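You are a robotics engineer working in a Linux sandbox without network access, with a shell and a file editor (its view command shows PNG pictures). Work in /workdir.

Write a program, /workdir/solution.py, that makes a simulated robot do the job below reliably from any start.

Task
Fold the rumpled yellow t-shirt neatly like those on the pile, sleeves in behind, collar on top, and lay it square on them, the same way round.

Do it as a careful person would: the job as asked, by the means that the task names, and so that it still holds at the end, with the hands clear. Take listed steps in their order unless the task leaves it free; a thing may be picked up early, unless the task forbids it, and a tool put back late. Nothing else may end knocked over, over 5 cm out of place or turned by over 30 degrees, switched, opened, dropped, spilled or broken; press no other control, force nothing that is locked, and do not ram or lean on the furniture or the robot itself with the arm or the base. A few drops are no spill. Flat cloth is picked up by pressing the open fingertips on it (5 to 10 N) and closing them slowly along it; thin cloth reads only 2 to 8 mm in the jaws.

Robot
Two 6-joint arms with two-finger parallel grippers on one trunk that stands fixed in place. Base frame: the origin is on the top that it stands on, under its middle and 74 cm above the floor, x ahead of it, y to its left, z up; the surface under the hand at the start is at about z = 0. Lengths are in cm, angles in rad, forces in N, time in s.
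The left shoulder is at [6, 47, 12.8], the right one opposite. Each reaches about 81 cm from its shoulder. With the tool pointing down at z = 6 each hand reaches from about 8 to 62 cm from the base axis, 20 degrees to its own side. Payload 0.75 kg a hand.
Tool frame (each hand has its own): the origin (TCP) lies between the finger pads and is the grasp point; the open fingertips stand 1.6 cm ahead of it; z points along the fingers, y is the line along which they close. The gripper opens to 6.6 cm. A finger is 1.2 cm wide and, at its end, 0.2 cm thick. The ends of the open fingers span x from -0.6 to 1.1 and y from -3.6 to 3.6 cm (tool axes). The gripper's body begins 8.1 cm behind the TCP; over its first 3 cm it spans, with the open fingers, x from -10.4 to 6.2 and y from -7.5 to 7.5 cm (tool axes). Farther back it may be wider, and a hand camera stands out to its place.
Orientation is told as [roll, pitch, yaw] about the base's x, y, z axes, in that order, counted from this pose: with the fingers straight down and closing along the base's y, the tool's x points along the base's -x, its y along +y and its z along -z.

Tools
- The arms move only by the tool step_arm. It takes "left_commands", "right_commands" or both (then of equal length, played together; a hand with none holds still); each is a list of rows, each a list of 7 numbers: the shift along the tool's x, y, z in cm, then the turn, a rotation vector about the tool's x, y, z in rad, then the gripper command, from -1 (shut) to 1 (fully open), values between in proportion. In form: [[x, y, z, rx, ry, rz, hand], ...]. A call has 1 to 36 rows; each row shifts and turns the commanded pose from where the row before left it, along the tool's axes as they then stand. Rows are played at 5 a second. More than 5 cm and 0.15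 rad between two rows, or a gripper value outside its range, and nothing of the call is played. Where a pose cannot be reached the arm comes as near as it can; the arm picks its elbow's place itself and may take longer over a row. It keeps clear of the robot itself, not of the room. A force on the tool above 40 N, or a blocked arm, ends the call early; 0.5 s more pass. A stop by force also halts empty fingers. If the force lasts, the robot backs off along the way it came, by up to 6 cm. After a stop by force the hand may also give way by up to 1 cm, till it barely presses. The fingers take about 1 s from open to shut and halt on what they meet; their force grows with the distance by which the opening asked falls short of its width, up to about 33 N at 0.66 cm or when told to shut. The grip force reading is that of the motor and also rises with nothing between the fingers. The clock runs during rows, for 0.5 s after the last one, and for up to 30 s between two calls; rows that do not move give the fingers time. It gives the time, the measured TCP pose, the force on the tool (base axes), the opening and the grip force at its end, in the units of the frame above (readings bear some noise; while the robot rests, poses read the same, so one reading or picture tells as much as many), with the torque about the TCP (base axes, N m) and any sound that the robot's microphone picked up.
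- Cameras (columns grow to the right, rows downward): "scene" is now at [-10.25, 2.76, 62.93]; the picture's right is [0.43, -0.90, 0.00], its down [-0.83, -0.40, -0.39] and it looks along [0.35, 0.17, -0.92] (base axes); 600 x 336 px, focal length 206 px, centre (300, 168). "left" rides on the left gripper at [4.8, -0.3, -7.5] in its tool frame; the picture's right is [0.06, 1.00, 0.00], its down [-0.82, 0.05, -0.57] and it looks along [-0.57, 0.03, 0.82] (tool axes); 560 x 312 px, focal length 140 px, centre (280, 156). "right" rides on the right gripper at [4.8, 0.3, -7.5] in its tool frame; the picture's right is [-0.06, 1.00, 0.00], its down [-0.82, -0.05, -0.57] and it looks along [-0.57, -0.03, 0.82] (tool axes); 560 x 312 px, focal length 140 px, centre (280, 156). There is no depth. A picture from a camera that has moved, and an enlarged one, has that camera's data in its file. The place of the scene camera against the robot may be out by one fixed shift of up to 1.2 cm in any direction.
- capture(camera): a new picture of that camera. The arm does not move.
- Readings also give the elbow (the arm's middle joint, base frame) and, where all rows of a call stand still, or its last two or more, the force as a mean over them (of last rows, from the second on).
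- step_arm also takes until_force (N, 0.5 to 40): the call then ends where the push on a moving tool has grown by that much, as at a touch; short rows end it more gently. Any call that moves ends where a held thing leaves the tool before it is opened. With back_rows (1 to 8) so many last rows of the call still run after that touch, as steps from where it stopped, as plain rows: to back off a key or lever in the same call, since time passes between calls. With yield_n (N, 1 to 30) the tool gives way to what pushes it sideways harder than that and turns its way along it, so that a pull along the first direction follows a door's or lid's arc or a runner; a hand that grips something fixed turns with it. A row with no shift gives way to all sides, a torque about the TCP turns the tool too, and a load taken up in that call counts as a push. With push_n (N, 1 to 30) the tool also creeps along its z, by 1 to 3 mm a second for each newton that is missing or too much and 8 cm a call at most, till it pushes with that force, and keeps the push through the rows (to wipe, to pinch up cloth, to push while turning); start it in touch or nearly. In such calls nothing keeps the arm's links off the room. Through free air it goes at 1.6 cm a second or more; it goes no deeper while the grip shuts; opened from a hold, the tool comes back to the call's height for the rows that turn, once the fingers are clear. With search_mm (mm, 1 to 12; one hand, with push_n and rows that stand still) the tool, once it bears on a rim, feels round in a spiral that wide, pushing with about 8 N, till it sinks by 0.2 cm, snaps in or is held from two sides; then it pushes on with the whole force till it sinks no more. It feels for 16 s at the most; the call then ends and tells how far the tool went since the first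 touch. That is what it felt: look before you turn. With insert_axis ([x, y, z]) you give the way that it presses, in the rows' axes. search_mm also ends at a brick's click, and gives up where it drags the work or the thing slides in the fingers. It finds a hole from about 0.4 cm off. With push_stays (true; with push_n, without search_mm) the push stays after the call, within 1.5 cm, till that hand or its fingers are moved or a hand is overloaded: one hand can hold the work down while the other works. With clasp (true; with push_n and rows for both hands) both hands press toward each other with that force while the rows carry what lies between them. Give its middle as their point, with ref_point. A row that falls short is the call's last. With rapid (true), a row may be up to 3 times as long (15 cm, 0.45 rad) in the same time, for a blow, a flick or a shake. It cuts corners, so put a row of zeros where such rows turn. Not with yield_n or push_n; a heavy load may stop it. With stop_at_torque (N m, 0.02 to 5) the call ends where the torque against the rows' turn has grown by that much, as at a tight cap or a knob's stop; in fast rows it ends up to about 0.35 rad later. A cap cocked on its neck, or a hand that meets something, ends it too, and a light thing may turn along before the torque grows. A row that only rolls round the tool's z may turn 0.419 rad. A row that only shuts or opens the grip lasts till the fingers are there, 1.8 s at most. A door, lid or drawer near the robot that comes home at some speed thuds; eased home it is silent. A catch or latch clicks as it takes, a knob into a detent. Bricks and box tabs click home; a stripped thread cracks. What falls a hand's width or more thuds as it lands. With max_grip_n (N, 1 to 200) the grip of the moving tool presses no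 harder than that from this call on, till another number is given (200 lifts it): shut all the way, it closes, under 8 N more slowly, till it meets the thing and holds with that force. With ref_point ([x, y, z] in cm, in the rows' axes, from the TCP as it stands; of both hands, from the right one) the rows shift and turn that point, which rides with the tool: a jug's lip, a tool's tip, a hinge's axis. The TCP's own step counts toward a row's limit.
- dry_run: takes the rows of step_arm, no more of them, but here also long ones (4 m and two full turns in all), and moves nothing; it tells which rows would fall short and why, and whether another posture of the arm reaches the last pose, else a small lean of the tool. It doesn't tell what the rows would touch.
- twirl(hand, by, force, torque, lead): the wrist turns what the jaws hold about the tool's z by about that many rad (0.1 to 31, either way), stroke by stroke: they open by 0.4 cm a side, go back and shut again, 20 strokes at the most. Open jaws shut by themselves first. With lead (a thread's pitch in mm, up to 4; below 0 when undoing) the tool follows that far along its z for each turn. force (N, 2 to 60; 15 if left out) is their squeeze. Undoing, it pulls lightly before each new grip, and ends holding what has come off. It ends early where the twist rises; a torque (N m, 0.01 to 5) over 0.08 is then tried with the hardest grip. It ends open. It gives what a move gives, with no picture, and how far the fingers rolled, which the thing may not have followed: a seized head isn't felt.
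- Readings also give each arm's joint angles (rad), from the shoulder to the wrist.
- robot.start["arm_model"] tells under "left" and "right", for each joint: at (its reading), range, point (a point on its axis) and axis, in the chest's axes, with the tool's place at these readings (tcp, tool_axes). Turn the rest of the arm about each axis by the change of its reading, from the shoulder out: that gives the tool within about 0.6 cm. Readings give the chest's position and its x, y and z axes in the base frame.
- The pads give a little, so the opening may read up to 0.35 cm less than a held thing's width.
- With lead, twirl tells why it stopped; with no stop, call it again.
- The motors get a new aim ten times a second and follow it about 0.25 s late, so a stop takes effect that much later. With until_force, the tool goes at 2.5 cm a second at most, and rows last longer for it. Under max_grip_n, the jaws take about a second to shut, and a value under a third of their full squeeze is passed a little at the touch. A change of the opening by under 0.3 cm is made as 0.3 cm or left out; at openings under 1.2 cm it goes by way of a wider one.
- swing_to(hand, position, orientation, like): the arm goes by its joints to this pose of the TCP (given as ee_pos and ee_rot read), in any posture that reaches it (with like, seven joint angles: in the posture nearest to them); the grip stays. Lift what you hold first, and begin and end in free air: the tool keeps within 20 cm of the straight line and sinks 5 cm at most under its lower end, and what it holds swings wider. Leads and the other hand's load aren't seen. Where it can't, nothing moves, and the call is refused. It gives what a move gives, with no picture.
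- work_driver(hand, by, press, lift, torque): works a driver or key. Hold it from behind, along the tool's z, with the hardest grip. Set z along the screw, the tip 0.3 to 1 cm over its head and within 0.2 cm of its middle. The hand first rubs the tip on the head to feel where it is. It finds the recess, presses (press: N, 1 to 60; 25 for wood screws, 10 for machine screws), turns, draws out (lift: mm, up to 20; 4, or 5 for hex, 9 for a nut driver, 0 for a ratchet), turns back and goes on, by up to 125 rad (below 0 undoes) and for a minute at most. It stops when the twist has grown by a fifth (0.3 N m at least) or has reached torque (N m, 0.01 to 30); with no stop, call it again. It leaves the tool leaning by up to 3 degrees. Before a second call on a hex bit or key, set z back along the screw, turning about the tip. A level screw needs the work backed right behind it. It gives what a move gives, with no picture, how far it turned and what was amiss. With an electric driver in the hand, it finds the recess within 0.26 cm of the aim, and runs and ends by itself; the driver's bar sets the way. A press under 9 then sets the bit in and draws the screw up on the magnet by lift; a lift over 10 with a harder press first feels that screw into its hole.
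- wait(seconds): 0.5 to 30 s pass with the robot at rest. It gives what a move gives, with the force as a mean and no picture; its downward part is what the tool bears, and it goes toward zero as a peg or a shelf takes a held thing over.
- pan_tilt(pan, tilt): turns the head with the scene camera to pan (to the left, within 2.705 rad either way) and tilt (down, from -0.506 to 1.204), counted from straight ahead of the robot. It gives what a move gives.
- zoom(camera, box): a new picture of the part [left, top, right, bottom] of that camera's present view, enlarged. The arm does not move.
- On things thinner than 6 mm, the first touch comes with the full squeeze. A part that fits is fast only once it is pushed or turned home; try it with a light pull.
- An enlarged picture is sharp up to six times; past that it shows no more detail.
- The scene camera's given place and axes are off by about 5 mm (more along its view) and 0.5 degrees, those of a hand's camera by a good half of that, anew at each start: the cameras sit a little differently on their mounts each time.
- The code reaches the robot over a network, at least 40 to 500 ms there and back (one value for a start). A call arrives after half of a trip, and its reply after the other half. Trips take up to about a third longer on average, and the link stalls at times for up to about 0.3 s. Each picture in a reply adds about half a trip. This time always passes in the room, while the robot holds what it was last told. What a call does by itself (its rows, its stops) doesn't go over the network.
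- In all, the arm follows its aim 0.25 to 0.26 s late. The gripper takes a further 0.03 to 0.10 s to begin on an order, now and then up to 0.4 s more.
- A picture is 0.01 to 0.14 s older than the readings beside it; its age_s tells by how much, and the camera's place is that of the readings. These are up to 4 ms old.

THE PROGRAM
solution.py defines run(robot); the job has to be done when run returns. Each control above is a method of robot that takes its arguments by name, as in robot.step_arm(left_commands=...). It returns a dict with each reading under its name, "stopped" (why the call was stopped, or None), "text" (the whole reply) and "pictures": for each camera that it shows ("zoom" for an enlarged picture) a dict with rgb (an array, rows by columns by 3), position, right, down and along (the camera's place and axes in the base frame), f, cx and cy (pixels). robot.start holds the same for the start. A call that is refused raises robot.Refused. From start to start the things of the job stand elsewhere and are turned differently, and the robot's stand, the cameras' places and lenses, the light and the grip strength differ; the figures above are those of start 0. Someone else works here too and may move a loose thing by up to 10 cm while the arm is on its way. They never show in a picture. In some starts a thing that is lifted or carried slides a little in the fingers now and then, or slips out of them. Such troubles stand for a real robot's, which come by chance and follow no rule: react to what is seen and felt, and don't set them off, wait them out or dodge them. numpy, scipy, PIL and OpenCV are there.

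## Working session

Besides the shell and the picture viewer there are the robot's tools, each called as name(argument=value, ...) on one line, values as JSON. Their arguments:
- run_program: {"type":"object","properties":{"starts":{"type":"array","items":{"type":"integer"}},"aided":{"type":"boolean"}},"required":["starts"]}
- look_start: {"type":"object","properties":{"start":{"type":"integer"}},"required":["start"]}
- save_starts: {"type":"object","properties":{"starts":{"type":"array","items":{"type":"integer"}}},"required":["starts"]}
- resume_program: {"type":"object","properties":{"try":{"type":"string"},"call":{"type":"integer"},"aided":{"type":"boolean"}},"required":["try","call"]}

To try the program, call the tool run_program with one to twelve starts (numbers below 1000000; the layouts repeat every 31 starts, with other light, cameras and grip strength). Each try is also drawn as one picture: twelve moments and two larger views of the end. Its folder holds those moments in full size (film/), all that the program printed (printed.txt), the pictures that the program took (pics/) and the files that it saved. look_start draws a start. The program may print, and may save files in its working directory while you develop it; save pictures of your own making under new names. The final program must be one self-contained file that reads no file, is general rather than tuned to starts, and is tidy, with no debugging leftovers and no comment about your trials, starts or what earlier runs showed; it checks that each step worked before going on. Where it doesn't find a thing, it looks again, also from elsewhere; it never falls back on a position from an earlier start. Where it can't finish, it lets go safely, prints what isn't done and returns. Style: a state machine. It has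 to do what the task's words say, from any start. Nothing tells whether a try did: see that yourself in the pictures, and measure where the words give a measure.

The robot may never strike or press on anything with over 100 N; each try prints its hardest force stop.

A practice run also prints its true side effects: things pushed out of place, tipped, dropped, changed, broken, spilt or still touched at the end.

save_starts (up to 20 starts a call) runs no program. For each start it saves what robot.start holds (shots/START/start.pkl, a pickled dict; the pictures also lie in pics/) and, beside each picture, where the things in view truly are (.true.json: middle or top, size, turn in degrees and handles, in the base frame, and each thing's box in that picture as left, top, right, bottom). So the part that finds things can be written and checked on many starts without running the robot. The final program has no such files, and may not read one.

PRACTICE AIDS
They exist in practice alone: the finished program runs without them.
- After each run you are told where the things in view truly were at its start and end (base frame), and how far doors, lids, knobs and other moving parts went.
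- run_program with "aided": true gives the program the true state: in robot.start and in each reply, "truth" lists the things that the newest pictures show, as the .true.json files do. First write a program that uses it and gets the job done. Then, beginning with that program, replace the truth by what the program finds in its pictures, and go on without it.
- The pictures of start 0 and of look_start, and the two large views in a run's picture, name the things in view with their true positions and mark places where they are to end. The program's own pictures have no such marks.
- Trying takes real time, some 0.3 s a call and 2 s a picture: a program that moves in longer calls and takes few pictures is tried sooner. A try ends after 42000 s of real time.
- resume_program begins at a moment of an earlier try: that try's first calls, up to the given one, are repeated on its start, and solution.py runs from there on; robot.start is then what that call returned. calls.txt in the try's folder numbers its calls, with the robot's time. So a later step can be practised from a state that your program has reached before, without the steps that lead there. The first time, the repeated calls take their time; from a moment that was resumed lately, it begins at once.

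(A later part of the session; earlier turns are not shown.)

```bash
cd /workdir; cat src/f_plan.py src/g_hands.py
```

```text
# ---------------------------------------------------------------- planning

TWIST_STEP = math.radians(10)
TWISTS = TWIST_STEP * np.arange(-14, 15)
TILTS = np.radians(np.arange(-30, 51, 5))
LEANS = turn([(0, 0, 0)] + [angle * at_height(direction(azimuth), 0.0) for angle in np.radians(np.arange(12, 100, 12))
                            for azimuth in np.radians(np.arange(0, 360, 20))])


def pose_costs(side, point, axes, pile, partner=None):
    """How awkward poses are: out of reach, or near the post, the pile, the table or the other hand."""
    span, stoop, bend, forearm = arm_posture(side, point + 1.0 * UP, axes)
    roll = np.arctan2((forearm * axes[..., 1]).sum(-1), -(forearm * axes[..., 0]).sum(-1))
    cost = 8 * excess(span - WRIST_REACH + 0.3) + 0.1 * excess(span - 55) + 1000 * excess(stoop - STOOP + 0.02)
    cost += 100 * excess(bend - WRIST_BEND + 0.08)
    sideways = unit(np.cross(UP, forearm))
    droop = (np.cross(sideways, forearm) * axes[..., 2]).sum(-1)
    cost += 30 * excess(0.3 - droop) + 30 * excess(np.abs(roll) - 2.5)
    hull = point + np.swapaxes(axes @ GRIPPER_HULL.T, -1, -2)
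    arm = (point - HAND * axes[..., 2])[..., None, :] - forearm[..., None, :] * np.array([[0], [9], [18]])
    cost += 0.2 * excess(16 - np.linalg.norm(arm[..., 0, :2] - SHOULDER[side][:2], axis=-1))
    gap = np.minimum(post_distance(hull).min(-1), post_distance(arm).min(-1) - 3.5)
    cost += 0.5 * excess(5 - gap) + 15 * excess(2.8 - gap)
    cost += 5 * excess(1 - hull[..., 2].min(-1))
    if pile.distance(point) < 25 and point[2] < 25:
        cost += 5 * excess(2 - np.maximum(pile.distance(hull), hull[..., 2] - Pile.HEIGHT).min(-1))
    if partner is not None:
        middle = (point[:2] + partner[:2]) / 2
        cost += 3 * excess(((hull[..., :2] - middle) @ unit(partner[:2] - middle)).max(-1) + 2.0)
    return cost + (1.0 if point[2] < 10 else 0.3) * (1 + axes[..., 2, 2]) + (point[2] < 10) * 2 * axes[..., 2, 1] ** 2


class Pinch:
    """Where the fingers are to pinch, and the heading of the line along which they close."""

    def __init__(self, point, closing, height=0.3, strictness=4.0):
        self.point, self.closing, self.strictness = at_height(point, height), closing, strictness


class Plan:
    """Poses for one hand or two along legs of points, so that the cloth in the fingers is twisted little.

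    A hand starts with a Pinch or from the pose in which it holds cloth already. A leg gives each
    hand an array of points.
    """

    def __init__(self, pile, starts, legs, twist_cost=1.0):
        self.pile, self.twist_cost, sides = pile, twist_cost, list(starts)
        first = {side: start.point if isinstance(start, Pinch) else start[0] for side, start in starts.items()}
        lines = {side: np.vstack([first[side]] + [leg[side] for leg in legs]) for side in sides}
        ends = np.cumsum([0] + [len(leg[sides[0]]) for leg in legs])
        self.cost, poses = 0.0, {}
        for side in sides:
            cost, axes = self._axes_along(side, starts[side], lines[side], lines.get(OTHER[side]))
            self.cost += cost
            poses[side] = list(zip(lines[side], axes))
        self.starts = {side: poses[side][0] for side in sides}
        self.legs = [{side: poses[side][a + 1:b + 1] for side in sides} for a, b in zip(ends, ends[1:])]

    def _axes_along(self, side, start, points, partners):
        """Chooses first the yaw at each point and then the lean, each time for the whole way at once."""
        pinching = isinstance(start, Pinch)
        if partners is None:
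            partners, turns = [None] * len(points), np.zeros(len(points))
        else:
            turns = np.unwrap([heading(between) for between in partners - points])
        natural = (start.closing - QUARTER if pinching else yaw_of(start[1])) + turns - turns[0]
        bearings = np.unwrap([bearing(side, point) for point in points])
        yaws = list((bearings + wrapped(natural - bearings, TWIST_STEP))[:, None] + TWISTS)
        options = [LEANS @ tool_axes(yaw[:, None], 0.0) for yaw in yaws]
        if pinching:
            options[0] = tool_axes(yaws[0][:, None], TILTS)
            first = start.strictness * wrapped(yaws[0] - natural[0], math.pi) ** 2 + 0.15 * TWISTS ** 2
        else:
            yaws[0] = bearings[:1] + wrapped(natural[0] - bearings[0])
            options[0], first = start[1][None, None], 0.0
        costs = [pose_costs(side, *stop) for stop in zip(points, options, itertools.repeat(self.pile), partners)]
        twists = [after - before[:, None] for before, after in zip(yaws, yaws[1:])]
        total, chosen = cheapest_chain(
            [first + costs[0].min(1)] + [0.35 * (cost.min(1) + 0.05 * TWISTS ** 2) for cost in costs[1:]],
            [3 * self.twist_cost * (twist - shared) ** 2 + 50 * excess(np.abs(twist) - 1)
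             for twist, shared in zip(twists, np.diff(turns))])
        options = [option[index] for option, index in zip(options, chosen)]
        _, leans = cheapest_chain([cost[index] * (1 if k else 4) for k, (cost, index) in enumerate(zip(costs, chosen))],
                                  [6 * (1 - before[..., 2] @ after[..., 2].T) for before, after in zip(options, options[1:])])
        return total, [option[index] for option, index in zip(options, leans)]


class EdgePlan(Plan):
    """Poses for hands that hold folded cloth by its creases, each with one finger under it.

    A tool scoops rolled over its crease, and swivelled a little if its arm needs that. From there it
    rolls on about the crease and pitches by up to droop as the cloth comes to hang, but it keeps the
    crease from toeing in, which would buckle the fold. edge_of tells for each hand whether it holds
    the shirt's right crease (1) or its left one (-1); seats tells how hands sit that hold it already.
    """

    SEATS = [(swivel, turn(swivel * UP) @ turn((0, -math.radians(32), 0)) @ tool_axes(yaw, 0.0))
             for swivel in np.radians([-24, -12, 0, 12, 24]) for yaw in (QUARTER, -QUARTER)]
    ROLL, PITCH, TOE = np.radians(np.mgrid[0:57:14, -75:16:15, -12:25:6].reshape(3, -1))

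    def __init__(self, pile, starts, legs, edge_of, droop=0.0, seats=None):
        self.edge_of, self.droop, self.seats = edge_of, droop, dict(seats or {})
        super().__init__(pile, starts, legs)

    def _axes_along(self, side, start, points, partners):
        edge = self.edge_of[side]
        bends = (turn(np.outer(self.PITCH, (-edge, 0, 0))) @ turn(np.outer(self.TOE, -edge * UP))
                 @ turn(np.outer(self.ROLL, (0, -1, 0))))
        hanging = np.clip((points[:, 2] - points[-1, 2]) / 6, 0, 1)
        strains = [(10 + 20 * (share == 0)) * (self.PITCH + self.droop * share) ** 2 + 3 * (self.ROLL - 0.25) ** 2
                   + (3 - 2 * share) * (15 * (self.TOE + 0.08) ** 2 + 30 * excess(self.TOE)) for share in hanging]
        if partners is None:
            partners, headings = [None] * len(points), [start.closing] * len(points)
            strains = [100 * (self.PITCH ** 2 + self.TOE ** 2 + self.ROLL ** 2)] * len(points)
        else:
            headings = [heading(between) for between in partners - points]
        chains = []
        for swivel, seat in [self.seats[side]] if side in self.seats else self.SEATS:
            options = [turn(angle * UP) @ bends @ seat for angle in headings]
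            options[0] = (turn(headings[0] * UP) @ seat if isinstance(start, Pinch) else start[1])[None]
            costs = [0.35 * pose_costs(side, point, option, self.pile, partner)
                     for point, option, partner in zip(points, options, partners)]
            costs = [3 * costs[0] + 15 * swivel ** 2] + [cost + 0.35 * strain for cost, strain in zip(costs[1:], strains[1:])]
            steps = [3 - before.reshape(-1, 9) @ after.reshape(-1, 9).T for before, after in zip(options, options[1:])]
            total, chosen = cheapest_chain(costs, [3 * step + 20 * excess(step - 1) for step in steps])
            chains.append((total, [option[index] for option, index in zip(options, chosen)], (swivel, seat)))
        total, axes, self.seats[side] = min(chains, key=cost_of)
        return total, axes


def cost_of(option):
    return option[0]


def cheapest_chain(costs, step_costs):
    """One choice from each list of costs, so that they and the steps between them cost least: (cost, choices)."""
    total, came_from = costs[0], []
    for cost, step in zip(costs[1:], step_costs):
        ways = total[:, None] + step
        came_from.append(ways.argmin(0))
        total = ways.min(0) + cost
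    chosen = [total.argmin()]
    for links in reversed(came_from):
        chosen.insert(0, links[chosen[0]])
    return float(total.min()), chosen


def slope_down(length, drag, end_height=1.2):
    """The profile, as (way still to go, height), on which hanging cloth of this length is laid down."""
    share = np.linspace(0, 1, 9)
    return np.stack([(length + drag) * (1 - share), end_height + (length + 2.5 - end_height) * (1 - share ** 1.35)], -1)


def lay_points(spot, way, profile):
    """The points of a hand that follows a profile along a way and ends above spot."""
    return at_height(np.asarray(spot)[:2] - profile[:, :1] * way, profile[:, 1])


def post_gap(side, points, height):
    """How far ahead of the post an arm passes on its way to points at this height; negative if it passes behind."""
    shoulder = SHOULDER[side][:2]
    offset = points[..., :2] - shoulder
    post = POST_FOOT[:2] + np.multiply.outer((height + 8) / POST_TOP[2], (POST_TOP - POST_FOOT)[:2]) - shoulder
    share = np.clip((offset * post).sum(-1) / ((offset * offset).sum(-1) + 1e-6), 0, 1)
    nearest = share[..., None] * offset - post
    return np.linalg.norm(nearest, axis=-1) * np.where((share < 1) & (nearest[..., 0] < 0), -1, 1)


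def detour(side, points):
    """The shifts that take points out of the zone above the shoulder and keep the arm off the post."""
    offset = points[..., :2] - SHOULDER[side][:2]
    shift = unit(offset) * np.maximum(20 - np.linalg.norm(offset, axis=-1, keepdims=True), 0)
    shift[..., 0] += 1.2 * np.maximum(15 - post_gap(side, points, points[..., 2]), 0)
    return at_height(shift, 0.0)


def with_detour(ways, weights):
    """The ways of two hands, shifted alike as far as either of them needs it."""
    left, right = (detour(side, ways[side]) for side in SIDES)
    shift = np.where(np.abs(left) > np.abs(right), left, right) * np.reshape(weights, (-1, 1))
    return {side: way + shift for side, way in ways.items()}


def lift_points(starts, ends, count=6):
    """Ways on which two hands rise early, turn about each other and keep the cloth between them spread."""
    share = np.linspace(0, 1, count + 1)[1:]
    first, last = (pair["left"] - pair["right"] for pair in (starts, ends))
    angles = heading(first) + share ** 1.5 * wrapped(heading(last) - heading(first))
    spans = np.interp(share, (0, 1), (np.linalg.norm(first[:2]), np.linalg.norm(last[:2])))
    start, end = sum(starts.values()) / 2, sum(ends.values()) / 2
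    middles = start + (end - start) * np.stack([share ** 1.5, share ** 1.5, 1 - (1 - share) ** 2], -1)
    ways = {side: middles + at_height(SIGN[side] * spans[:, None] / 2 * direction(angles), 0.0) for side in SIDES}
    ways = {side: way + np.outer(SIGN[side] * share * last[2] / 2, UP) for side, way in ways.items()}
    return with_detour(ways, np.minimum(3 * (1 - share), 1))


def hang_points(starts, ends):
    """Ways on which two hands lift cloth from their pinches into a hang."""
    raised = {side: at_height(starts[side], max(starts[side][2], 3) + 1) for side in SIDES}
    lift = lift_points(raised, ends)
    return {side: np.vstack([raised[side], lift[side]]) for side in SIDES}


def hang_and_lay(starts, ends, way, profile):
    """Two legs: from the pinches up into a hang, and from there down along a profile to the ends."""
    lay = {side: lay_points(ends[side], way, profile) for side in SIDES}
    return [hang_points(starts, {side: lay[side][0] for side in SIDES}), {side: lay[side][1:] for side in SIDES}]


# ---------------------------------------------------------------- handling cloth

class Hands:
    """Pinches cloth, carries it and lets go of it."""

    TRAVEL_HEIGHT, HOVER_HEIGHT, TRIAL_LIFT = 13.0, 2.6, 2.8
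    PINCH_FORCE, SPREAD_FORCE, DRIFT = 8.6, 4.0, 0.4
    SCOOP_FORCE, SCOOP_DEPTH, SCOOP_BIAS, ROCK = 9.0, 4.3, 0.01, 0.3
    LAYER = 0.078
    REST = {side: outward(side, (33, 47 * SIGN[side], 24), 0.0) for side in SIDES}

    def __init__(self, arms):
        self.arms = arms

    def _route(self, side, point, axes):
        """A way to a pose above the things on the table, turning the wrist the way that is free."""
        start, start_axes = self.arms.aim[side]
        start = at_height(start, max(start[2], self.TRAVEL_HEIGHT))
        end = at_height(point, max(point[2] + 2, self.TRAVEL_HEIGHT) if point[2] < self.TRAVEL_HEIGHT else point[2])
        middle = (start + end) / 2
        middle[0] = max(middle[0], min(20.0, 34.0 - abs(middle[1])))
        middle += detour(side, middle)
        twists = [wrapped(yaw_of(each) - bearing(side, place)) for place, each in ((start, start_axes), (end, axes))]
        lean = (lean_of(start_axes) + lean_of(axes)) / 2
        halfway = turn(lean) @ tool_axes(bearing(side, middle) + sum(twists) / 2, 0.0)
        return [(start, start_axes), (middle, halfway), (end, axes), (point, axes)]

    def go(self, poses, openings=None):
        self.arms.move({side: self._route(side, *pose) for side, pose in poses.items()}, openings=openings)

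    def park(self):
        """Takes the hands out of the camera's view, keeping most of their twist."""
        poses = {}
        for side in SIDES:
            (point, axes), rest = self.arms.aim[side], self.REST[side][0]
            if np.linalg.norm(point - rest) > 1:
                twist = np.clip(wrapped(yaw_of(axes) - bearing(side, point)), -1.6, 1.6)
                poses[side] = rest, tool_axes(bearing(side, rest) + twist, 0.0)
        if poses:
            self.go(poses)

    def pinch(self, poses, opening, both_layers=()):
        """Pinches cloth up into a ridge and lifts that a little; a hand that gets too little tries again, wider and harder.

        The hands named in both_layers need the shirt's front and its back in the ridge.
        """
        arms = self.arms
        for attempt in range(3):
            hover = {side: (point + self.HOVER_HEIGHT * UP, axes) for side, (point, axes) in poses.items()}
            if attempt:
                self.set_down({side: point[2] for side, (point, _) in poses.items()})
                self.spread_and_let_go(poses, opening)
                opening = min(opening + 1.0, FULL_OPENING)
                arms.move({side: [pose] for side, pose in hover.items()}, 2.0, dict.fromkeys(poses, opening))
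            else:
                self.go(hover, dict.fromkeys(poses, opening))
            self._touch({side: point for side, (point, _) in poses.items()})
            self._press(poses, self.PINCH_FORCE + 1.5 * attempt)
            arms.work_fingers(dict.fromkeys(poses, 0.0), 3 + round(opening / 2))
            arms.flush()
            arms.queue({side: [(at_height(arms.aim[side][0], arms.place(side)[2] + self.TRIAL_LIFT), None)] for side in poses}, 1.5)
            arms.pause(poses, 1)
            arms.flush()
            poses = {side: pose for side, pose in poses.items()
                     if not arms.holds_cloth(side) or side in both_layers and arms.width(side) < 3 * self.LAYER}
            if not poses:
                return
        if not all(map(arms.holds_cloth, poses)):
            raise Setback("the fingers did not catch the cloth")

    @staticmethod
    def _fingers(axes):
        """For a tool that is rolled over a crease: the way from its lower finger to the upper one, and into the cloth."""
        upwards = np.sign(axes[2, 1]) * axes[:, 1]
        return upwards, unit(at_height(upwards + axes[:, 2], 0.0))

    def scoop(self, side, point, axes, layers):
        """Pins folded cloth at a point with the inner finger, while the outer one sweeps its edge up against it.

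        The hand first rocks from one finger to the other to feel at which roll both bear. It rolls on
        as they close, so that the outer one stays on the table, and ends with the given axes. Tells
        whether it holds all the layers.
        """
        arms = self.arms
        upwards = self._fingers(axes)[0]
        away, last_roll = unit(np.cross(upwards, axes[:, 2])), math.atan2(upwards[2], -axes[2, 2])

        def posed(gap, roll):
            rolled = turn((last_roll - min(roll, last_roll)) * away) @ axes
            return point - gap / 2 * self._fingers(rolled)[0], rolled

        start, rolled = posed(FULL_OPENING, self.ROCK)
        self.go({side: (start + (self.HOVER_HEIGHT + 2.5) * UP, rolled)}, {side: FULL_OPENING})
        arms.move({side: [(start + (self.HOVER_HEIGHT + 1) * UP, None)]})
        self._touch({side: start + 1.7 * UP})
        heights, aims = [], []
        for roll in (self.ROCK, 0.0):
            arms.queue({side: [(arms.aim[side][0], posed(FULL_OPENING, roll)[1])]})
            self._press([side], self.SCOOP_FORCE)
            arms.flush()
            heights.append(arms.place(side)[2])
            aims.append(arms.aim[side][0])
        level = np.clip(self.ROCK / 2 + (heights[1] - heights[0]) / FULL_OPENING + self.SCOOP_BIAS, 0.05, self.ROCK)
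        offset = aims[0] - (self.ROCK - level) * FULL_OPENING / 2 * UP - posed(FULL_OPENING, level)[0]
        thickness = 0.3 + 1.1 * layers * self.LAYER
        for gap in np.linspace(FULL_OPENING, 1.0, 9):
            place, rolled = posed(gap, level + math.asin(thickness / gap) - math.asin(thickness / FULL_OPENING))
            arms.queue({side: [(place + offset, rolled)]}, openings={side: gap})
        for _ in range(2):
            arms.work_fingers({side: 0.0}, 2)
        arms.flush()
        return arms.holds_cloth(side) and arms.width(side) > (layers - 1) * self.LAYER

    def slide_out(self, sides):
        """Opens the upper fingers and draws the lower ones out from under the creases."""
        ways = {side: self._fingers(self.arms.aim[side][1]) for side in sides}
        self.arms.work_fingers(dict.fromkeys(sides, 1.6), 2, {side: 0.5 * upwards for side, (upwards, _) in ways.items()})
        self.arms.pause(sides, 1)
        self.arms.work_fingers(dict.fromkeys(sides, 4.0), 4,
                               {side: 1.4 * upwards - 4.5 * inwards + 1.2 * UP for side, (upwards, inwards) in ways.items()})
        self._lift_off(sides)

    def _touch(self, points):
        """Lowers the hovering fingertips onto the cloth, allowing for their lag and their drift from the shoulder."""
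        arms = self.arms
        points = {side: point - at_height(self.DRIFT * direction(bearing(side, point)), 0.0) for side, point in points.items()}
        if max(np.linalg.norm(arms.lag(side)[:2]) for side in points) > 1.0:
            arms.move({side: [(at_height(point - arms.lag(side), arms.aim[side][0][2] - 0.7), None)]
                       for side, point in points.items()})
        arms.move({side: [(point - arms.lag(side) + rise * UP, None) for rise in (0.9, -0.1 - 5 * give(side, point))]
                   for side, point in points.items()}, 1.5)

    def _press(self, sides, force):
        """Feels its way down till the fingertips bear on something, and queues the rest of the push."""
        arms = self.arms
        for attempt in range(4):
            arms.queue({side: [(arms.aim[side][0] - UP * np.clip(
                (force - arms.push(side)) * give(side, arms.aim[side][0]), -0.3, 1.0), None)] for side in sides})
            if attempt == 3 or all(arms.push(side) > 0.35 * force for side in sides):
                return arms.pause(sides, 1)
            arms.flush()

    def carry(self, leg, speed, rest=0):
        """Takes the held cloth along a leg of a plan, lets it come to rest and makes sure that it is still held."""
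        self.arms.queue(leg, speed)
        self.arms.pause(leg, rest)
        self.arms.flush()
        if not all(self.arms.holds_cloth(side) for side in leg):
            raise Setback("the cloth slipped out of the fingers")

    def lay(self, leg, speed, exact=1):
        """Carries along a leg, making up for the joints' lag on so many of its last points."""
        count = len(leg["left"])
        if count > exact:
            self.carry({side: poses[:-exact] for side, poses in leg.items()}, speed)
        for first in range(count - exact, count, 2):
            lags = {side: np.clip(self.arms.lag(side), -2.5, 2.5) for side in leg}
            self.carry({side: [(point - lags[side], axes) for point, axes in poses[first:first + 2]]
                        for side, poses in leg.items()}, speed if first + 2 < count else min(speed, 2.0))

    def settle(self, points):
        """Corrects what the hands' last move has left over."""
        errors = {side: np.clip(self.arms.place(side) - point, -1.5, 1.5) for side, point in points.items()}
        if max(map(np.linalg.norm, errors.values())) > 0.5:
            self.arms.queue({side: [(self.arms.aim[side][0] - error, None)] for side, error in errors.items()}, 1.0)

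    def let_go(self, sides, opening=3.5, sweep=(0.0, 0.0)):
        """Opens and lifts the fingers, which first sweep the pinched ridge flat if asked."""
        self.arms.work_fingers(dict.fromkeys(sides, opening), 2)
        self.arms.pause(sides, 2)
        self._lift_off(sides, sweep)

    def _lift_off(self, sides, sweep=(0.0, 0.0)):
        arms = self.arms
        swept = {side: arms.aim[side][0] + at_height(sweep, 0.0) for side in sides}
        arms.queue({side: [(point, None), (point + 3 * UP - 2 * arms.aim[side][1][:, 2], None)]
                    for side, point in swept.items()}, 2.0)
        arms.flush()

    def withdraw(self, side):
        """Opens a hand wherever it has got to and takes it to its rest by the joints."""
        arms = self.arms
        arms.work_fingers({side: 3.5}, 2)
        arms.pause([side], 2)
        with contextlib.suppress(Setback):
            arms.move({side: [(at_height(arms.aim[side][0], max(arms.aim[side][0][2], self.TRAVEL_HEIGHT)), None)]})
        arms.resync()
        arms.swing(side, *self.REST[side])

    def set_down(self, heights):
        """Queues the lowering of hands till their fingertips bear lightly on something at these heights."""
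        arms = self.arms
        arms.queue({side: [(arms.aim[side][0] - (arms.place(side)[2] - height + self.SPREAD_FORCE * give(
            side, arms.aim[side][0])) * UP, None)] for side, height in heights.items()}, 1.0)

    def spread_and_let_go(self, sides, opening, shift=(0.0, 0.0)):
        """Opens fingers whose tips bear on the cloth, which draws the pinched ridge out again, and lifts them."""
        self.arms.work_fingers(dict.fromkeys(sides, opening), 3 + round(opening / 2), dict.fromkeys(sides, at_height(shift, 0.0)))
        self.arms.pause(sides, 1)
        self._lift_off(sides)
```

```bash
cd /workdir; cat src/h_survey.py src/d_pattern.py
```

```text
# ---------------------------------------------------------------- where to work

def reach_cost(side, points, height=0.0):
    """How awkward it is for a hand to work above these points of the table."""
    distance = np.linalg.norm(points - SHOULDER[side][:2], axis=-1)
    stretch = np.hypot(distance, max(height - 13, 0)) - 0.5 * min(height, 14)
    return (0.01 * excess(stretch - 56) + 0.5 * excess(stretch - 69) + 0.2 * excess(22 - distance)
            + 0.5 * excess(12 - post_gap(side, points, height)))


def pair_cost(points, height=0.0):
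    """How awkward it is for both hands to work above their points at once."""
    cost = 30 * excess(-0.1 - unit(points["left"] - points["right"])[..., 1])
    for side in SIDES:
        arm, other = (points[each] - SHOULDER[side][:2] for each in (side, OTHER[side]))
        share = np.clip((other * arm).sum(-1) / ((arm * arm).sum(-1) + 1e-6), 0, 1)
        cost += reach_cost(side, points[side], height)
        cost += 0.1 * excess(13 - np.linalg.norm(other - share[..., None] * arm, axis=-1))
    return cost


def snug_cost(points):
    """How awkward it is for hands that work close together to lean away from each other."""
    return sum(20 * excess(0.2 - (unit(points[side] - points[OTHER[side]])
                                  * unit(SHOULDER[side][:2] - points[side])).sum(-1)) for side in SIDES)


def both_ways(first, second):
    """The two ways to share two things out between the hands."""
    return [{"left": first, "right": second}, {"left": second, "right": first}]


class Floor:
    """How ill each point of the table suits cloth that only lies there, and cloth that has to be seen and pinched."""

    def __init__(self, eyes):
        points, edge = TABLE_GRID.points(), eyes.table.top.field
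        self.things = things = np.minimum(eyes.table.things.field, eyes.pile.distance(points))
        hidden = eyes.behind_pile(eyes.PILE_MARGIN).field
        self.blocked = excess(1.5 - things) + 0.03 * excess(5 - things)
        self.loose = 0.15 * np.minimum(self.blocked, 16) + 0.08 * np.clip(edge + 2, 0, 12) + 0.1 * np.clip(2 - hidden, 0, 4)
        post = np.min([post_distance(at_height(points, height)) for height in (8, 18, 28)], 0)
        self.snags = 0.06 * np.minimum(excess(3 - things), 25) + 0.12 * excess(5 - post)
        self.firm = excess(2.5 - np.minimum(things, hidden)) + excess(edge + 2.5) + 0.05 * excess(edge + 6)
        self.middles = points[(self.firm < 0.5) & (np.abs(points[..., 1]) < 44) & (points[..., 0] > 0) & (points % 2 == 0).all(-1)]
        room = np.minimum(things, -edge) - 0.3 * np.linalg.norm(points - (25, 0), axis=-1)
        self.middle = points.reshape(-1, 2)[room.argmax()]


class Places:
    """Frames on the table, each with a cost, and the further costs of working in them."""

    def __init__(self, floor, origins, angles, costs):
        self.floor, self.origins, self.angles, self.costs = floor, origins, angles, costs
        self.v = direction(angles)
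        self.u = self.v[:, ::-1] * (1, -1)

    @classmethod
    def free_for(cls, floor, body, sleeves):
        """The frames in which a shirt lies fairly free, given the points of its body and of its sleeves, which may ride up on things."""
        origins, angles, costs = [], [], []
        for angle in np.radians(np.arange(-180, 180, 7.5)):
            turned = Frame((0, 0), angle).world(np.vstack([body, sleeves]))
            origins.append(floor.middles - turned.mean(0))
            angles.append(np.full(len(floor.middles), angle))
            points = origins[-1][:, None] + turned
            costs.append(TABLE_GRID.pick(floor.loose, points).sum(1) + TABLE_GRID.pick(floor.blocked, points[:, :len(body)]).max(1)
                         + 0.01 * np.linalg.norm(floor.middles - (20, 0), axis=1))
        costs = np.concatenate(costs)
        kept = costs < costs.min() + 30
        return cls(floor, np.vstack(origins)[kept], np.concatenate(angles)[kept], costs[kept])

    def world(self, local):
        return self.origins + local[0] * self.u + local[1] * self.v

    def pair(self, spots, shift=(0, 0), height=0.0):
        """The cost in each frame of having the hands above these spots."""
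        return pair_cost({side: self.world(np.add(spot, shift)) for side, spot in spots.items()}, height)

    def firm(self, *spots):
        """The cost in each frame of needing these spots on the table and in plain view."""
        return sum(TABLE_GRID.pick(self.floor.firm, self.world(spot)) for spot in spots)

    def snags(self, *spots):
        """The cost in each frame of having cloth swing past these spots."""
        return sum(TABLE_GRID.pick(self.floor.snags, self.world(spot)) for spot in spots)

    def lay(self, spots, way, profile):
        """The cost in each frame of laying cloth down along a way, with the hands ending on these spots."""
        back, between = -profile[0, 0] * np.array(way), spots["left"] - spots["right"]
        curtain = spots["right"] + np.outer(np.linspace(-0.08, 1.08, 8), between)
        snags = self.snags(*(spot + share * back for spot in curtain for share in (0.6, 0.8, 1)))
        return self.pair(spots) + self.pair(spots, back, profile[0, 1]) + snags

    def scoop(self, creases):
        """The cost in each frame of having the hands scoop up the creases at these spots, leaning in from either side."""
        cost = self.pair(creases) + snug_cost({side: self.world(spot) for side, spot in creases.items()})
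        for side, spot in creases.items():
            span = np.linalg.norm(at_height(self.world(spot + (7 * np.sign(spot[0]), 0)), 19) - SHOULDER[side], axis=-1)
            cost += self.room_to_scoop(spot) + 0.05 * excess(span - 53) + excess(span - 57.5)
        return cost

    def room_to_scoop(self, spot):
        """The cost in each frame of the things in the way of a hand that scoops up the crease at this spot."""
        beside = [TABLE_GRID.pick(self.floor.things, self.world(spot + (np.sign(spot[0]) * u, v))) for u in (1, 4.5, 8) for v in (-2, 2)]
        return excess(0.8 - np.min(beside, 0)) + self.firm(spot)

    def best(self, costs):
        total = self.costs + costs
        return float(total.min()), Frame(self.origins[total.argmin()], self.angles[total.argmin()])


# The shirt's parts and pinches in its own frame, and the ways of the hands as (way still to go, height).
BODY = lattice(np.linspace(-HALF_WIDTH, HALF_WIDTH, 9), np.linspace(-LENGTH, -2, 11))
SLEEVES = np.array([(way * u, v) for way in (1, -1) for u, v in ((19, -7), (24, -10), (18, -12), (21.5, -14), (19, -18))])
DIAGONAL = Frame((-4.75, -26.75), -2.25)
NECK_SPOT, SHOULDER_SPOT, CORNER_SPOT = np.array([6.6, -2.8]), (12.3, -4.0), (13.4, HEM_PINCH)
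SHEET_SLOPE = slope_down(40, 6)
DIAGONAL_SLOPE = slope_down(30, 6, 1.5)
TRAIL_SLOPE = slope_down(51, 4, 6)
HALF_LEVEL, GRIP_FROM_FOLD, HALF_FOLD_TRAVEL = -22.1, 5.4, 23.0
HALF_FOLD_RISE = np.array([(25, 4), (29, 8.5), (35, 12.5)])
HALF_FOLD_SLOPE = np.array([(24, 13), (15, 13), (9.5, 12.5), (5.5, 9), (2.5, 5.3), (0, 1.5)])
PACKET_SLOPE = np.array([(-15, 20), (-15, 16), (-12.3, 12.2), (-9.3, 8.8), (-6, 5.7), (-2.8, 3.3), (0, 1.5)])
FAN_SLOPE = np.array([(31, 20), (25, 16.5), (19, 12), (13, 7.5), (6.5, 3.3), (0, 0)])
FAN_PINCHES, FAN_CREASES = (CREASE + 0.55, HEM_CREASE - 0.2), (CREASE + 1.2, HEM_CREASE + 1.3)
RIDGE, BIGHT, FAN_DRAG = 2.0, 2.1, 5.0


def fan_way(pinch, crease):
    """A hand's way, as (offset from the middle line, height), that first drags the far side out and then folds back over it."""
    held = pinch - RIDGE
    height = held + crease - BIGHT
    return np.vstack([FAN_SLOPE + (-crease - FAN_DRAG - 0.23 * (held + crease), height),
                      np.linspace((-crease - 1, height), (held, 1.0), 5)])


def on_diagonal(points, way):
    """Where points of the shirt come to lie when it is laid out from its left cuff, held on this side, and its right corner."""
    local = DIAGONAL.local(points)
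    return np.stack([way * local[..., 0], -np.abs(local[..., 1])], -1)


def fold_spots(way, top_hand):
    """The ends of a side's crease, shared out between the hands."""
    return {top_hand: np.array([way * CREASE, TOP_PINCH]), OTHER[top_hand]: np.array([way * HEM_CREASE, HEM_PINCH])}


def across(spot, right_hand):
    """A spot on the shirt's right and its mirror image, shared out between the hands."""
    return {right_hand: np.array(spot), OTHER[right_hand]: np.array(spot) * (-1, 1)}


class Survey:
    """The best places on this table for each step, as (cost, frame), with an eye to the steps that follow."""

    def __init__(self, eyes):
        self.pile, self.floor = eyes.pile, Floor(eyes)
        self.edge_of = {side: -int(SIGN[side]) if self.pile.frame.v[0] > 0 else int(SIGN[side]) for side in SIDES}
        self.strips = {key: place for way in (1, -1) for key, place in self._strips(way).items()}

    def _strips(self, way):
        """Where to lay the shirt as its sides are folded, by the side that is pinched and the hand at the collar."""
        places = Places.free_for(self.floor, lattice(way * np.linspace(-11, 12, 7), np.linspace(-LENGTH, -1, 11)),
                                 lattice(way * np.array([-14, 16]), (-5, -15, -25, -38)))
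        costs = places.firm(*lattice((-CREASE, CREASE), (TOP_PINCH, -22, HEM_PINCH)), (0, 0), (0, -LENGTH))
        costs += places.snags(*lattice(way * np.array([-13, 10, 15]), np.linspace(-LENGTH - 1, 0, 8)))
        costs += self._halving(places) + 0.3 * wrapped(places.angles - self.pile.frame.angle) ** 2
        top, hem = map(fan_way, FAN_PINCHES, FAN_CREASES)
        return {(way, side): places.best(costs + sum(
            places.pair({side: (way * top[k, 0], TOP_PINCH), OTHER[side]: (way * hem[k, 0], HEM_PINCH)}, height=(top[k, 1] + hem[k, 1]) / 2)
            for k in (0, len(FAN_SLOPE) - 1, -1))) for side in SIDES}

    def _halving(self, places):
        """The cost in each frame of folding a strip in half and scooping it up."""
        middle = {side: np.array([(CREASE - 2) * self.edge_of[side], HALF_LEVEL]) for side in SIDES}
        costs = places.pair(middle) + places.pair(middle, (0, -HALF_FOLD_TRAVEL))
        costs += places.pair(middle, (0, HALF_FOLD_RISE[-1, 0] - HALF_FOLD_TRAVEL), HALF_FOLD_RISE[-1, 1])
        costs += snug_cost({side: places.world(spot + (0, -8)) for side, spot in middle.items()})
        costs += 0.5 * places.firm(*lattice((-CREASE, 0, CREASE), [HALF_LEVEL - HALF_FOLD_TRAVEL - 1]))
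        costs += sum(0.3 * excess(13 - np.linalg.norm(places.world(spot - (0, HALF_FOLD_TRAVEL)), axis=1)) for spot in middle.values())
        cramped = [places.room_to_scoop(spot) for spot in lattice((-CREASE, CREASE), [HALF_LEVEL + GRIP_FROM_FOLD - HALF_FOLD_TRAVEL])]
        return costs + np.minimum(0.4 * np.maximum(*cramped), 4) + 0.5 * np.minimum(*cramped)

    def shifted(self, frame, shifts):
        return Places(self.floor, frame.world(shifts), np.full(len(shifts), frame.angle), 0.0)

    def packet(self, frame, creases, shifts):
        """How ill the hands could scoop up a folded shirt at these spots of its creases, after each of some shifts."""
        places = self.shifted(frame, shifts)
        return places.scoop(creases) + 0.15 * places.firm(*lattice((-CREASE, 0, CREASE), (0, HALF_LEVEL)))

    def _flat(self):
        """The places for the whole shirt, and the cost in each of going on to fold it."""
        places = Places.free_for(self.floor, BODY, SLEEVES)
        later = np.min([cost + places.pair(fold_spots(way, side))
                        + places.firm(*fold_spots(way, side).values(), (way * 14, -LENGTH), (way * 14, -30))
                        for (way, side), (cost, _) in self.strips.items()], 0)
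        return places, later + places.firm((-8, 0), (8, 0))

    @functools.cache
    def sheet(self, spot, right_hand):
        """Where to lay the whole shirt, held by its shoulders or by the corners of its hem."""
        places, later = self._flat
        way = (0, 1 if spot == SHOULDER_SPOT else -1)
        return places.best(later + places.lay(across(spot, right_hand), way, SHEET_SLOPE))

    def suits_hem(self):
        """Whether laying the shirt by its hem is not much more awkward here than by its shoulders."""
        hem, shoulders = (min(self.sheet(spot, hand)[0] for hand in SIDES) for spot in (CORNER_SPOT, SHOULDER_SPOT))
        return hem < shoulders + 15

    @functools.cache
    def diagonal(self, first, way, cuff):
        """Where to lay the shirt out between its left (-1) or right cuff, in the first hand on this side, and its far corner."""
        places = Places.free_for(self.floor, on_diagonal(BODY[DIAGONAL.local(BODY)[:, 1] < 1], way), on_diagonal(SLEEVES, way))
        later = np.minimum(*(self.sheet(SHOULDER_SPOT, hand)[0] + places.pair(
            {side: on_diagonal(spot * (-cuff, 1), way) for side, spot in across(SHOULDER_SPOT, hand).items()}) for hand in SIDES))
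        later += places.firm(*on_diagonal(lattice((-12, 0, 12), [-2]), way))
        if way == cuff:
            later += 10 + min(self.sheet(CORNER_SPOT, hand)[0] for hand in SIDES) - min(self.strips.values(), key=cost_of)[0]
        return places.best(later + places.lay(across((way * 24, 0), first), (0, 1), DIAGONAL_SLOPE))

    @functools.cache
    def trail(self, side, cuff):
        """Where one hand draws the shirt out by this cuff, so that the other hand reaches its far end."""
        places = Places.free_for(self.floor, lattice((-6, 0, 6), np.arange(-48, -5, 4)), lattice([0], (-4, 0)))
        costs = sum(places.pair({side: (0, 0), OTHER[side]: (0, v)}) + places.firm((0, v)) for v in (-48, -38))
        costs += reach_cost(side, places.world((0, -TRAIL_SLOPE[0, 0])), TRAIL_SLOPE[0, 1])
        costs += min(self.diagonal(side, way, cuff)[0] for way in (1, -1))
        return places.best(costs + 4 * (1 - np.cos(places.angles - SIGN[side] * math.pi / 4)))


# ---------------------------------------------------------------- the shirt's pattern

# The flat shirt (cm): u from its middle line, v from the middle of its neck.
LENGTH, HALF_WIDTH, PRINT_DEPTH = 43.2, 15.3, 14.4
CREASE, HEM_CREASE = 9.1, 7.5
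TOP_PINCH, HEM_PINCH = -3.3, 2.0 - LENGTH
HALF_OUTLINE = np.array([(0, -0.2), (5.6, 0.8), (7, -0.2), (13.2, -2.9), (24.5, -10.2), (18.8, -18.7),
                         (HALF_WIDTH, -17.2), (HALF_WIDTH, -LENGTH)])
OUTLINE = np.vstack([HALF_OUTLINE, HALF_OUTLINE[:0:-1] * (-1, 1)])
HALF_TOP = np.array([(0, -0.3), (1, -0.23), (2, -0.11), (3, 0.1), (4, 0.39), (4.5, 0.64), (5, 0.98), (5.5, 0.93),
                     (6, 0.54), (6.5, 0.06), (7, -0.19), (8, -0.66), (9, -1.12), (10, -1.53), (14, -3.5)])
NECKLINE = np.array([(u, -5.7 + 0.105 * u ** 2 + 0.0008 * u ** 4) for u in np.linspace(-5.2, 5.2, 27)])
PRINT_RIMS = np.vstack([radius * direction(np.radians(np.arange(0, 360, 30))) + middle for radius, middle in
                        [(1.73, (0, 0))] + [(1.39, 4.02 * direction(petal * math.pi / 4)) for petal in range(8)]])


def tips_of(silhouette, depth=3.0):
    """The corners of a silhouette, as (index on its outline, inward direction, sharpness)."""
    outline = silhouette.outline
    step = round(depth / 0.25)
    before, after = np.roll(outline, step, 0) - outline, np.roll(outline, -step, 0) - outline
    inwards = unit(unit(before) + unit(after))
    sharpness = np.where(silhouette.distance(outline + 0.5 * (before + after)) < 0,
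                         math.pi - np.arccos(np.clip((unit(before) * unit(after)).sum(1), -1, 1)), 0)
    return [(k, inwards[k], float(sharpness[k])) for k in range(len(outline))
            if sharpness[k] > 0.5 and sharpness[k] >= np.roll(sharpness, step - k)[:2 * step + 1].max()]


def likely_hems(silhouette):
    """Straight edges between two corners that may be the hem: (doubt, frame, width), the best first."""
    outline, found = silhouette.outline, []
    corners = [index for index, _, sharpness in tips_of(silhouette) if sharpness > 0.6]
    for first, second in itertools.permutations(corners, 2):
        ring = np.roll(outline, -first, 0)
        last = (second - first) % len(outline)
        width = np.linalg.norm(ring[last] - ring[0])
        if not 23 < width < 36 or 0.25 * last > 1.3 * width:
            continue
        frame = Frame((ring[0] + ring[last]) / 2, heading(ring[last] - ring[0]) + QUARTER)
        if frame.local(silhouette.centre)[1] < 0:
            frame = Frame(frame.origin, frame.angle + math.pi)
        ring = frame.local(ring)
        doubt = ((width - 30.8) / 2.5) ** 2 + (np.abs(ring[:last, 1]).mean() / 0.9) ** 2
        doubt += excess((34 - ring[:, 1].max()) / 4) + excess((ring[:, 1].max() - 47) / 2)
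        for corner, way in ((0, -1), (last, 1)):
            flank = (ring[(corner + way * np.arange(12, 76)) % len(ring)] - ring[corner]) * (-np.sign(ring[corner, 0]), 1)
            slant = np.median(np.arctan2(flank[:, 0], flank[:, 1]))
            doubt += (slant / (0.21 if slant < 0 else 0.49)) ** 2 + np.abs(flank @ direction(-slant)).mean() ** 2
        found.append((float(doubt), frame, float(width)))
    return sorted(found, key=lambda entry: entry[0])


def top_edge(reach):
    """The points of the collar's and shoulders' edge that lie within reach of the middle line."""
    half = HALF_TOP[HALF_TOP[:, 0] <= reach]
    return np.vstack([half[:0:-1] * (-1, 1), half])


def laid(pattern, origins, ups):
    """The points of a pattern as they lie in each of many frames."""
    pattern = np.atleast_2d(pattern)
    return origins[:, None] + pattern[:, :1] * (ups[:, ::-1] * (1, -1))[:, None] + pattern[:, 1:] * ups[:, None]


def likely_collars(silhouette, reach=10.0):
    """The stretches of the outline that look most like the collar: (error, frame at the neck), the best first."""
    top, ups = top_edge(reach), silhouette.normals(21)
    necks = (np.roll(silhouette.outline, 21, 0) + np.roll(silhouette.outline, -21, 0)) / 2 - 0.95 * ups
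    errors = (silhouette.distance(laid(top, necks, ups)) ** 2).mean(1)
    shoulders = np.maximum(top[:, :1] * (1, -1) - 6, 0) / 4

    def residuals(values):
        bent = top * (1 + values[3] / 10, 1) + np.outer(shoulders @ values[4:], (0, 1))
        return np.concatenate([silhouette.distance(Frame(values[:2], values[2] / 8).world(bent)), 0.75 * values[3:]])

    dips = [k for k in np.argsort(errors) if errors[k] <= np.roll(errors, 10 - k)[:21].min()]
    fits = [least_squares(residuals, [*necks[k], 8 * heading(ups[k]), 0, 0, 0], max_nfev=15) for k in dips[:5]]
    return [(math.sqrt(2 * fit.cost / len(top)), Frame(fit.x[:2], fit.x[2] / 8))
            for fit in sorted(fits, key=lambda fit: fit.cost)]


def farthest(points, axis, way, marks):
    """The indices of the points of an outline that lie farthest one way along an axis, at marks of the other axis."""
    aside = np.abs(points[:, 1 - axis] - np.reshape(marks, (-1, 1)))
    return (way * points[:, axis] - 200 * np.maximum(aside - 0.4, 0)).argmax(1)


class Edge:
    """The straight line nearest to one side of an outline between two marks, as far as that side is in plain view."""

    def __init__(self, points, plain, axis, way, low, high, usual):
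        marks = np.linspace(low, high, 29)
        found = farthest(points, axis, way, marks)
        marks, values = marks[plain[found]], points[found[plain[found]], axis]
        self.seen = len(marks) > 3
        if not self.seen:
            marks, values = np.zeros(1), np.array([usual])
        first, second = np.nonzero(marks[:, None] - marks > 4)
        self.slope = float(np.median((values[second] - values[first]) / (marks[second] - marks[first]))) if len(first) > 5 else 0.0
        self.offset = float(np.median(values - self.slope * marks))
        self.roughness = float(np.sqrt(np.mean((values - self.at(marks)) ** 2)))
        self.bulge = float(np.max(way * (values - self.at(marks))))

    def at(self, mark):
        return self.offset + self.slope * mark


class Trunk:
    """The hem and the sides of a shirt that lies face up.

    Its frame has its origin at the neck and runs along the shirt's middle line, as one open side
    (1 on the right, -1 on the left) tells it or else along the creases of the folded sides.
    """

    def __init__(self, outline, plain, neck, open_side=0):
        self.open_side = open_side
        frame, span = neck, sorted((-4 * open_side, 13.5 * open_side)) if open_side else (-3, 3)
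        for _ in range(4):
            self.frame, self.outline = frame, frame.local(outline)
            self.hem = Edge(self.outline, plain, 1, -1, *span, -LENGTH)
            self.length = -self.hem.offset
            self.sides = {way: Edge(self.outline, plain, 0, way, 3 - self.length, 19 - self.length if open_side else -4,
                                    way * (HALF_WIDTH if open_side else CREASE)) for way in (-1, 1)}
            if open_side:
                slope = (self.sides[open_side].at(8 - self.length) - open_side * HALF_WIDTH) / (8 - self.length)
            else:
                span = [side.at(2 - self.length) - 2 * way for way, side in self.sides.items()]
                slope = np.mean([side.slope for side in self.sides.values()])
            frame = frame.moved(twist=-math.atan(slope))
        self.top = float(self.outline[:, 1].max())

    def crease_ends(self, way, top, hem):
        """Where to pinch a crease that lies so far out at the shoulder and at the hem."""
        shoulder = self.outline[farthest(self.outline, 1, 1, way * top)[0], 1] - 2.0
        return (np.array([way * top, np.clip(shoulder, TOP_PINCH - 1.5, TOP_PINCH + 0.8)]),
                np.array([way * hem, self.hem.at(way * hem) + 3.0]))

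    def edge_at(self, way, v):
        """The outermost point of one side within a finger's width of this level."""
        return np.array([way * (way * self.outline[farthest(self.outline, 0, way, v + np.linspace(-1, 1, 5)), 0]).max(), v])

    def reach(self, way, v):
        """How far out one side lies at this level."""
        return way * self.sides[way].at(v)

    def width(self, v):
        return self.reach(1, v) + self.reach(-1, v)
```

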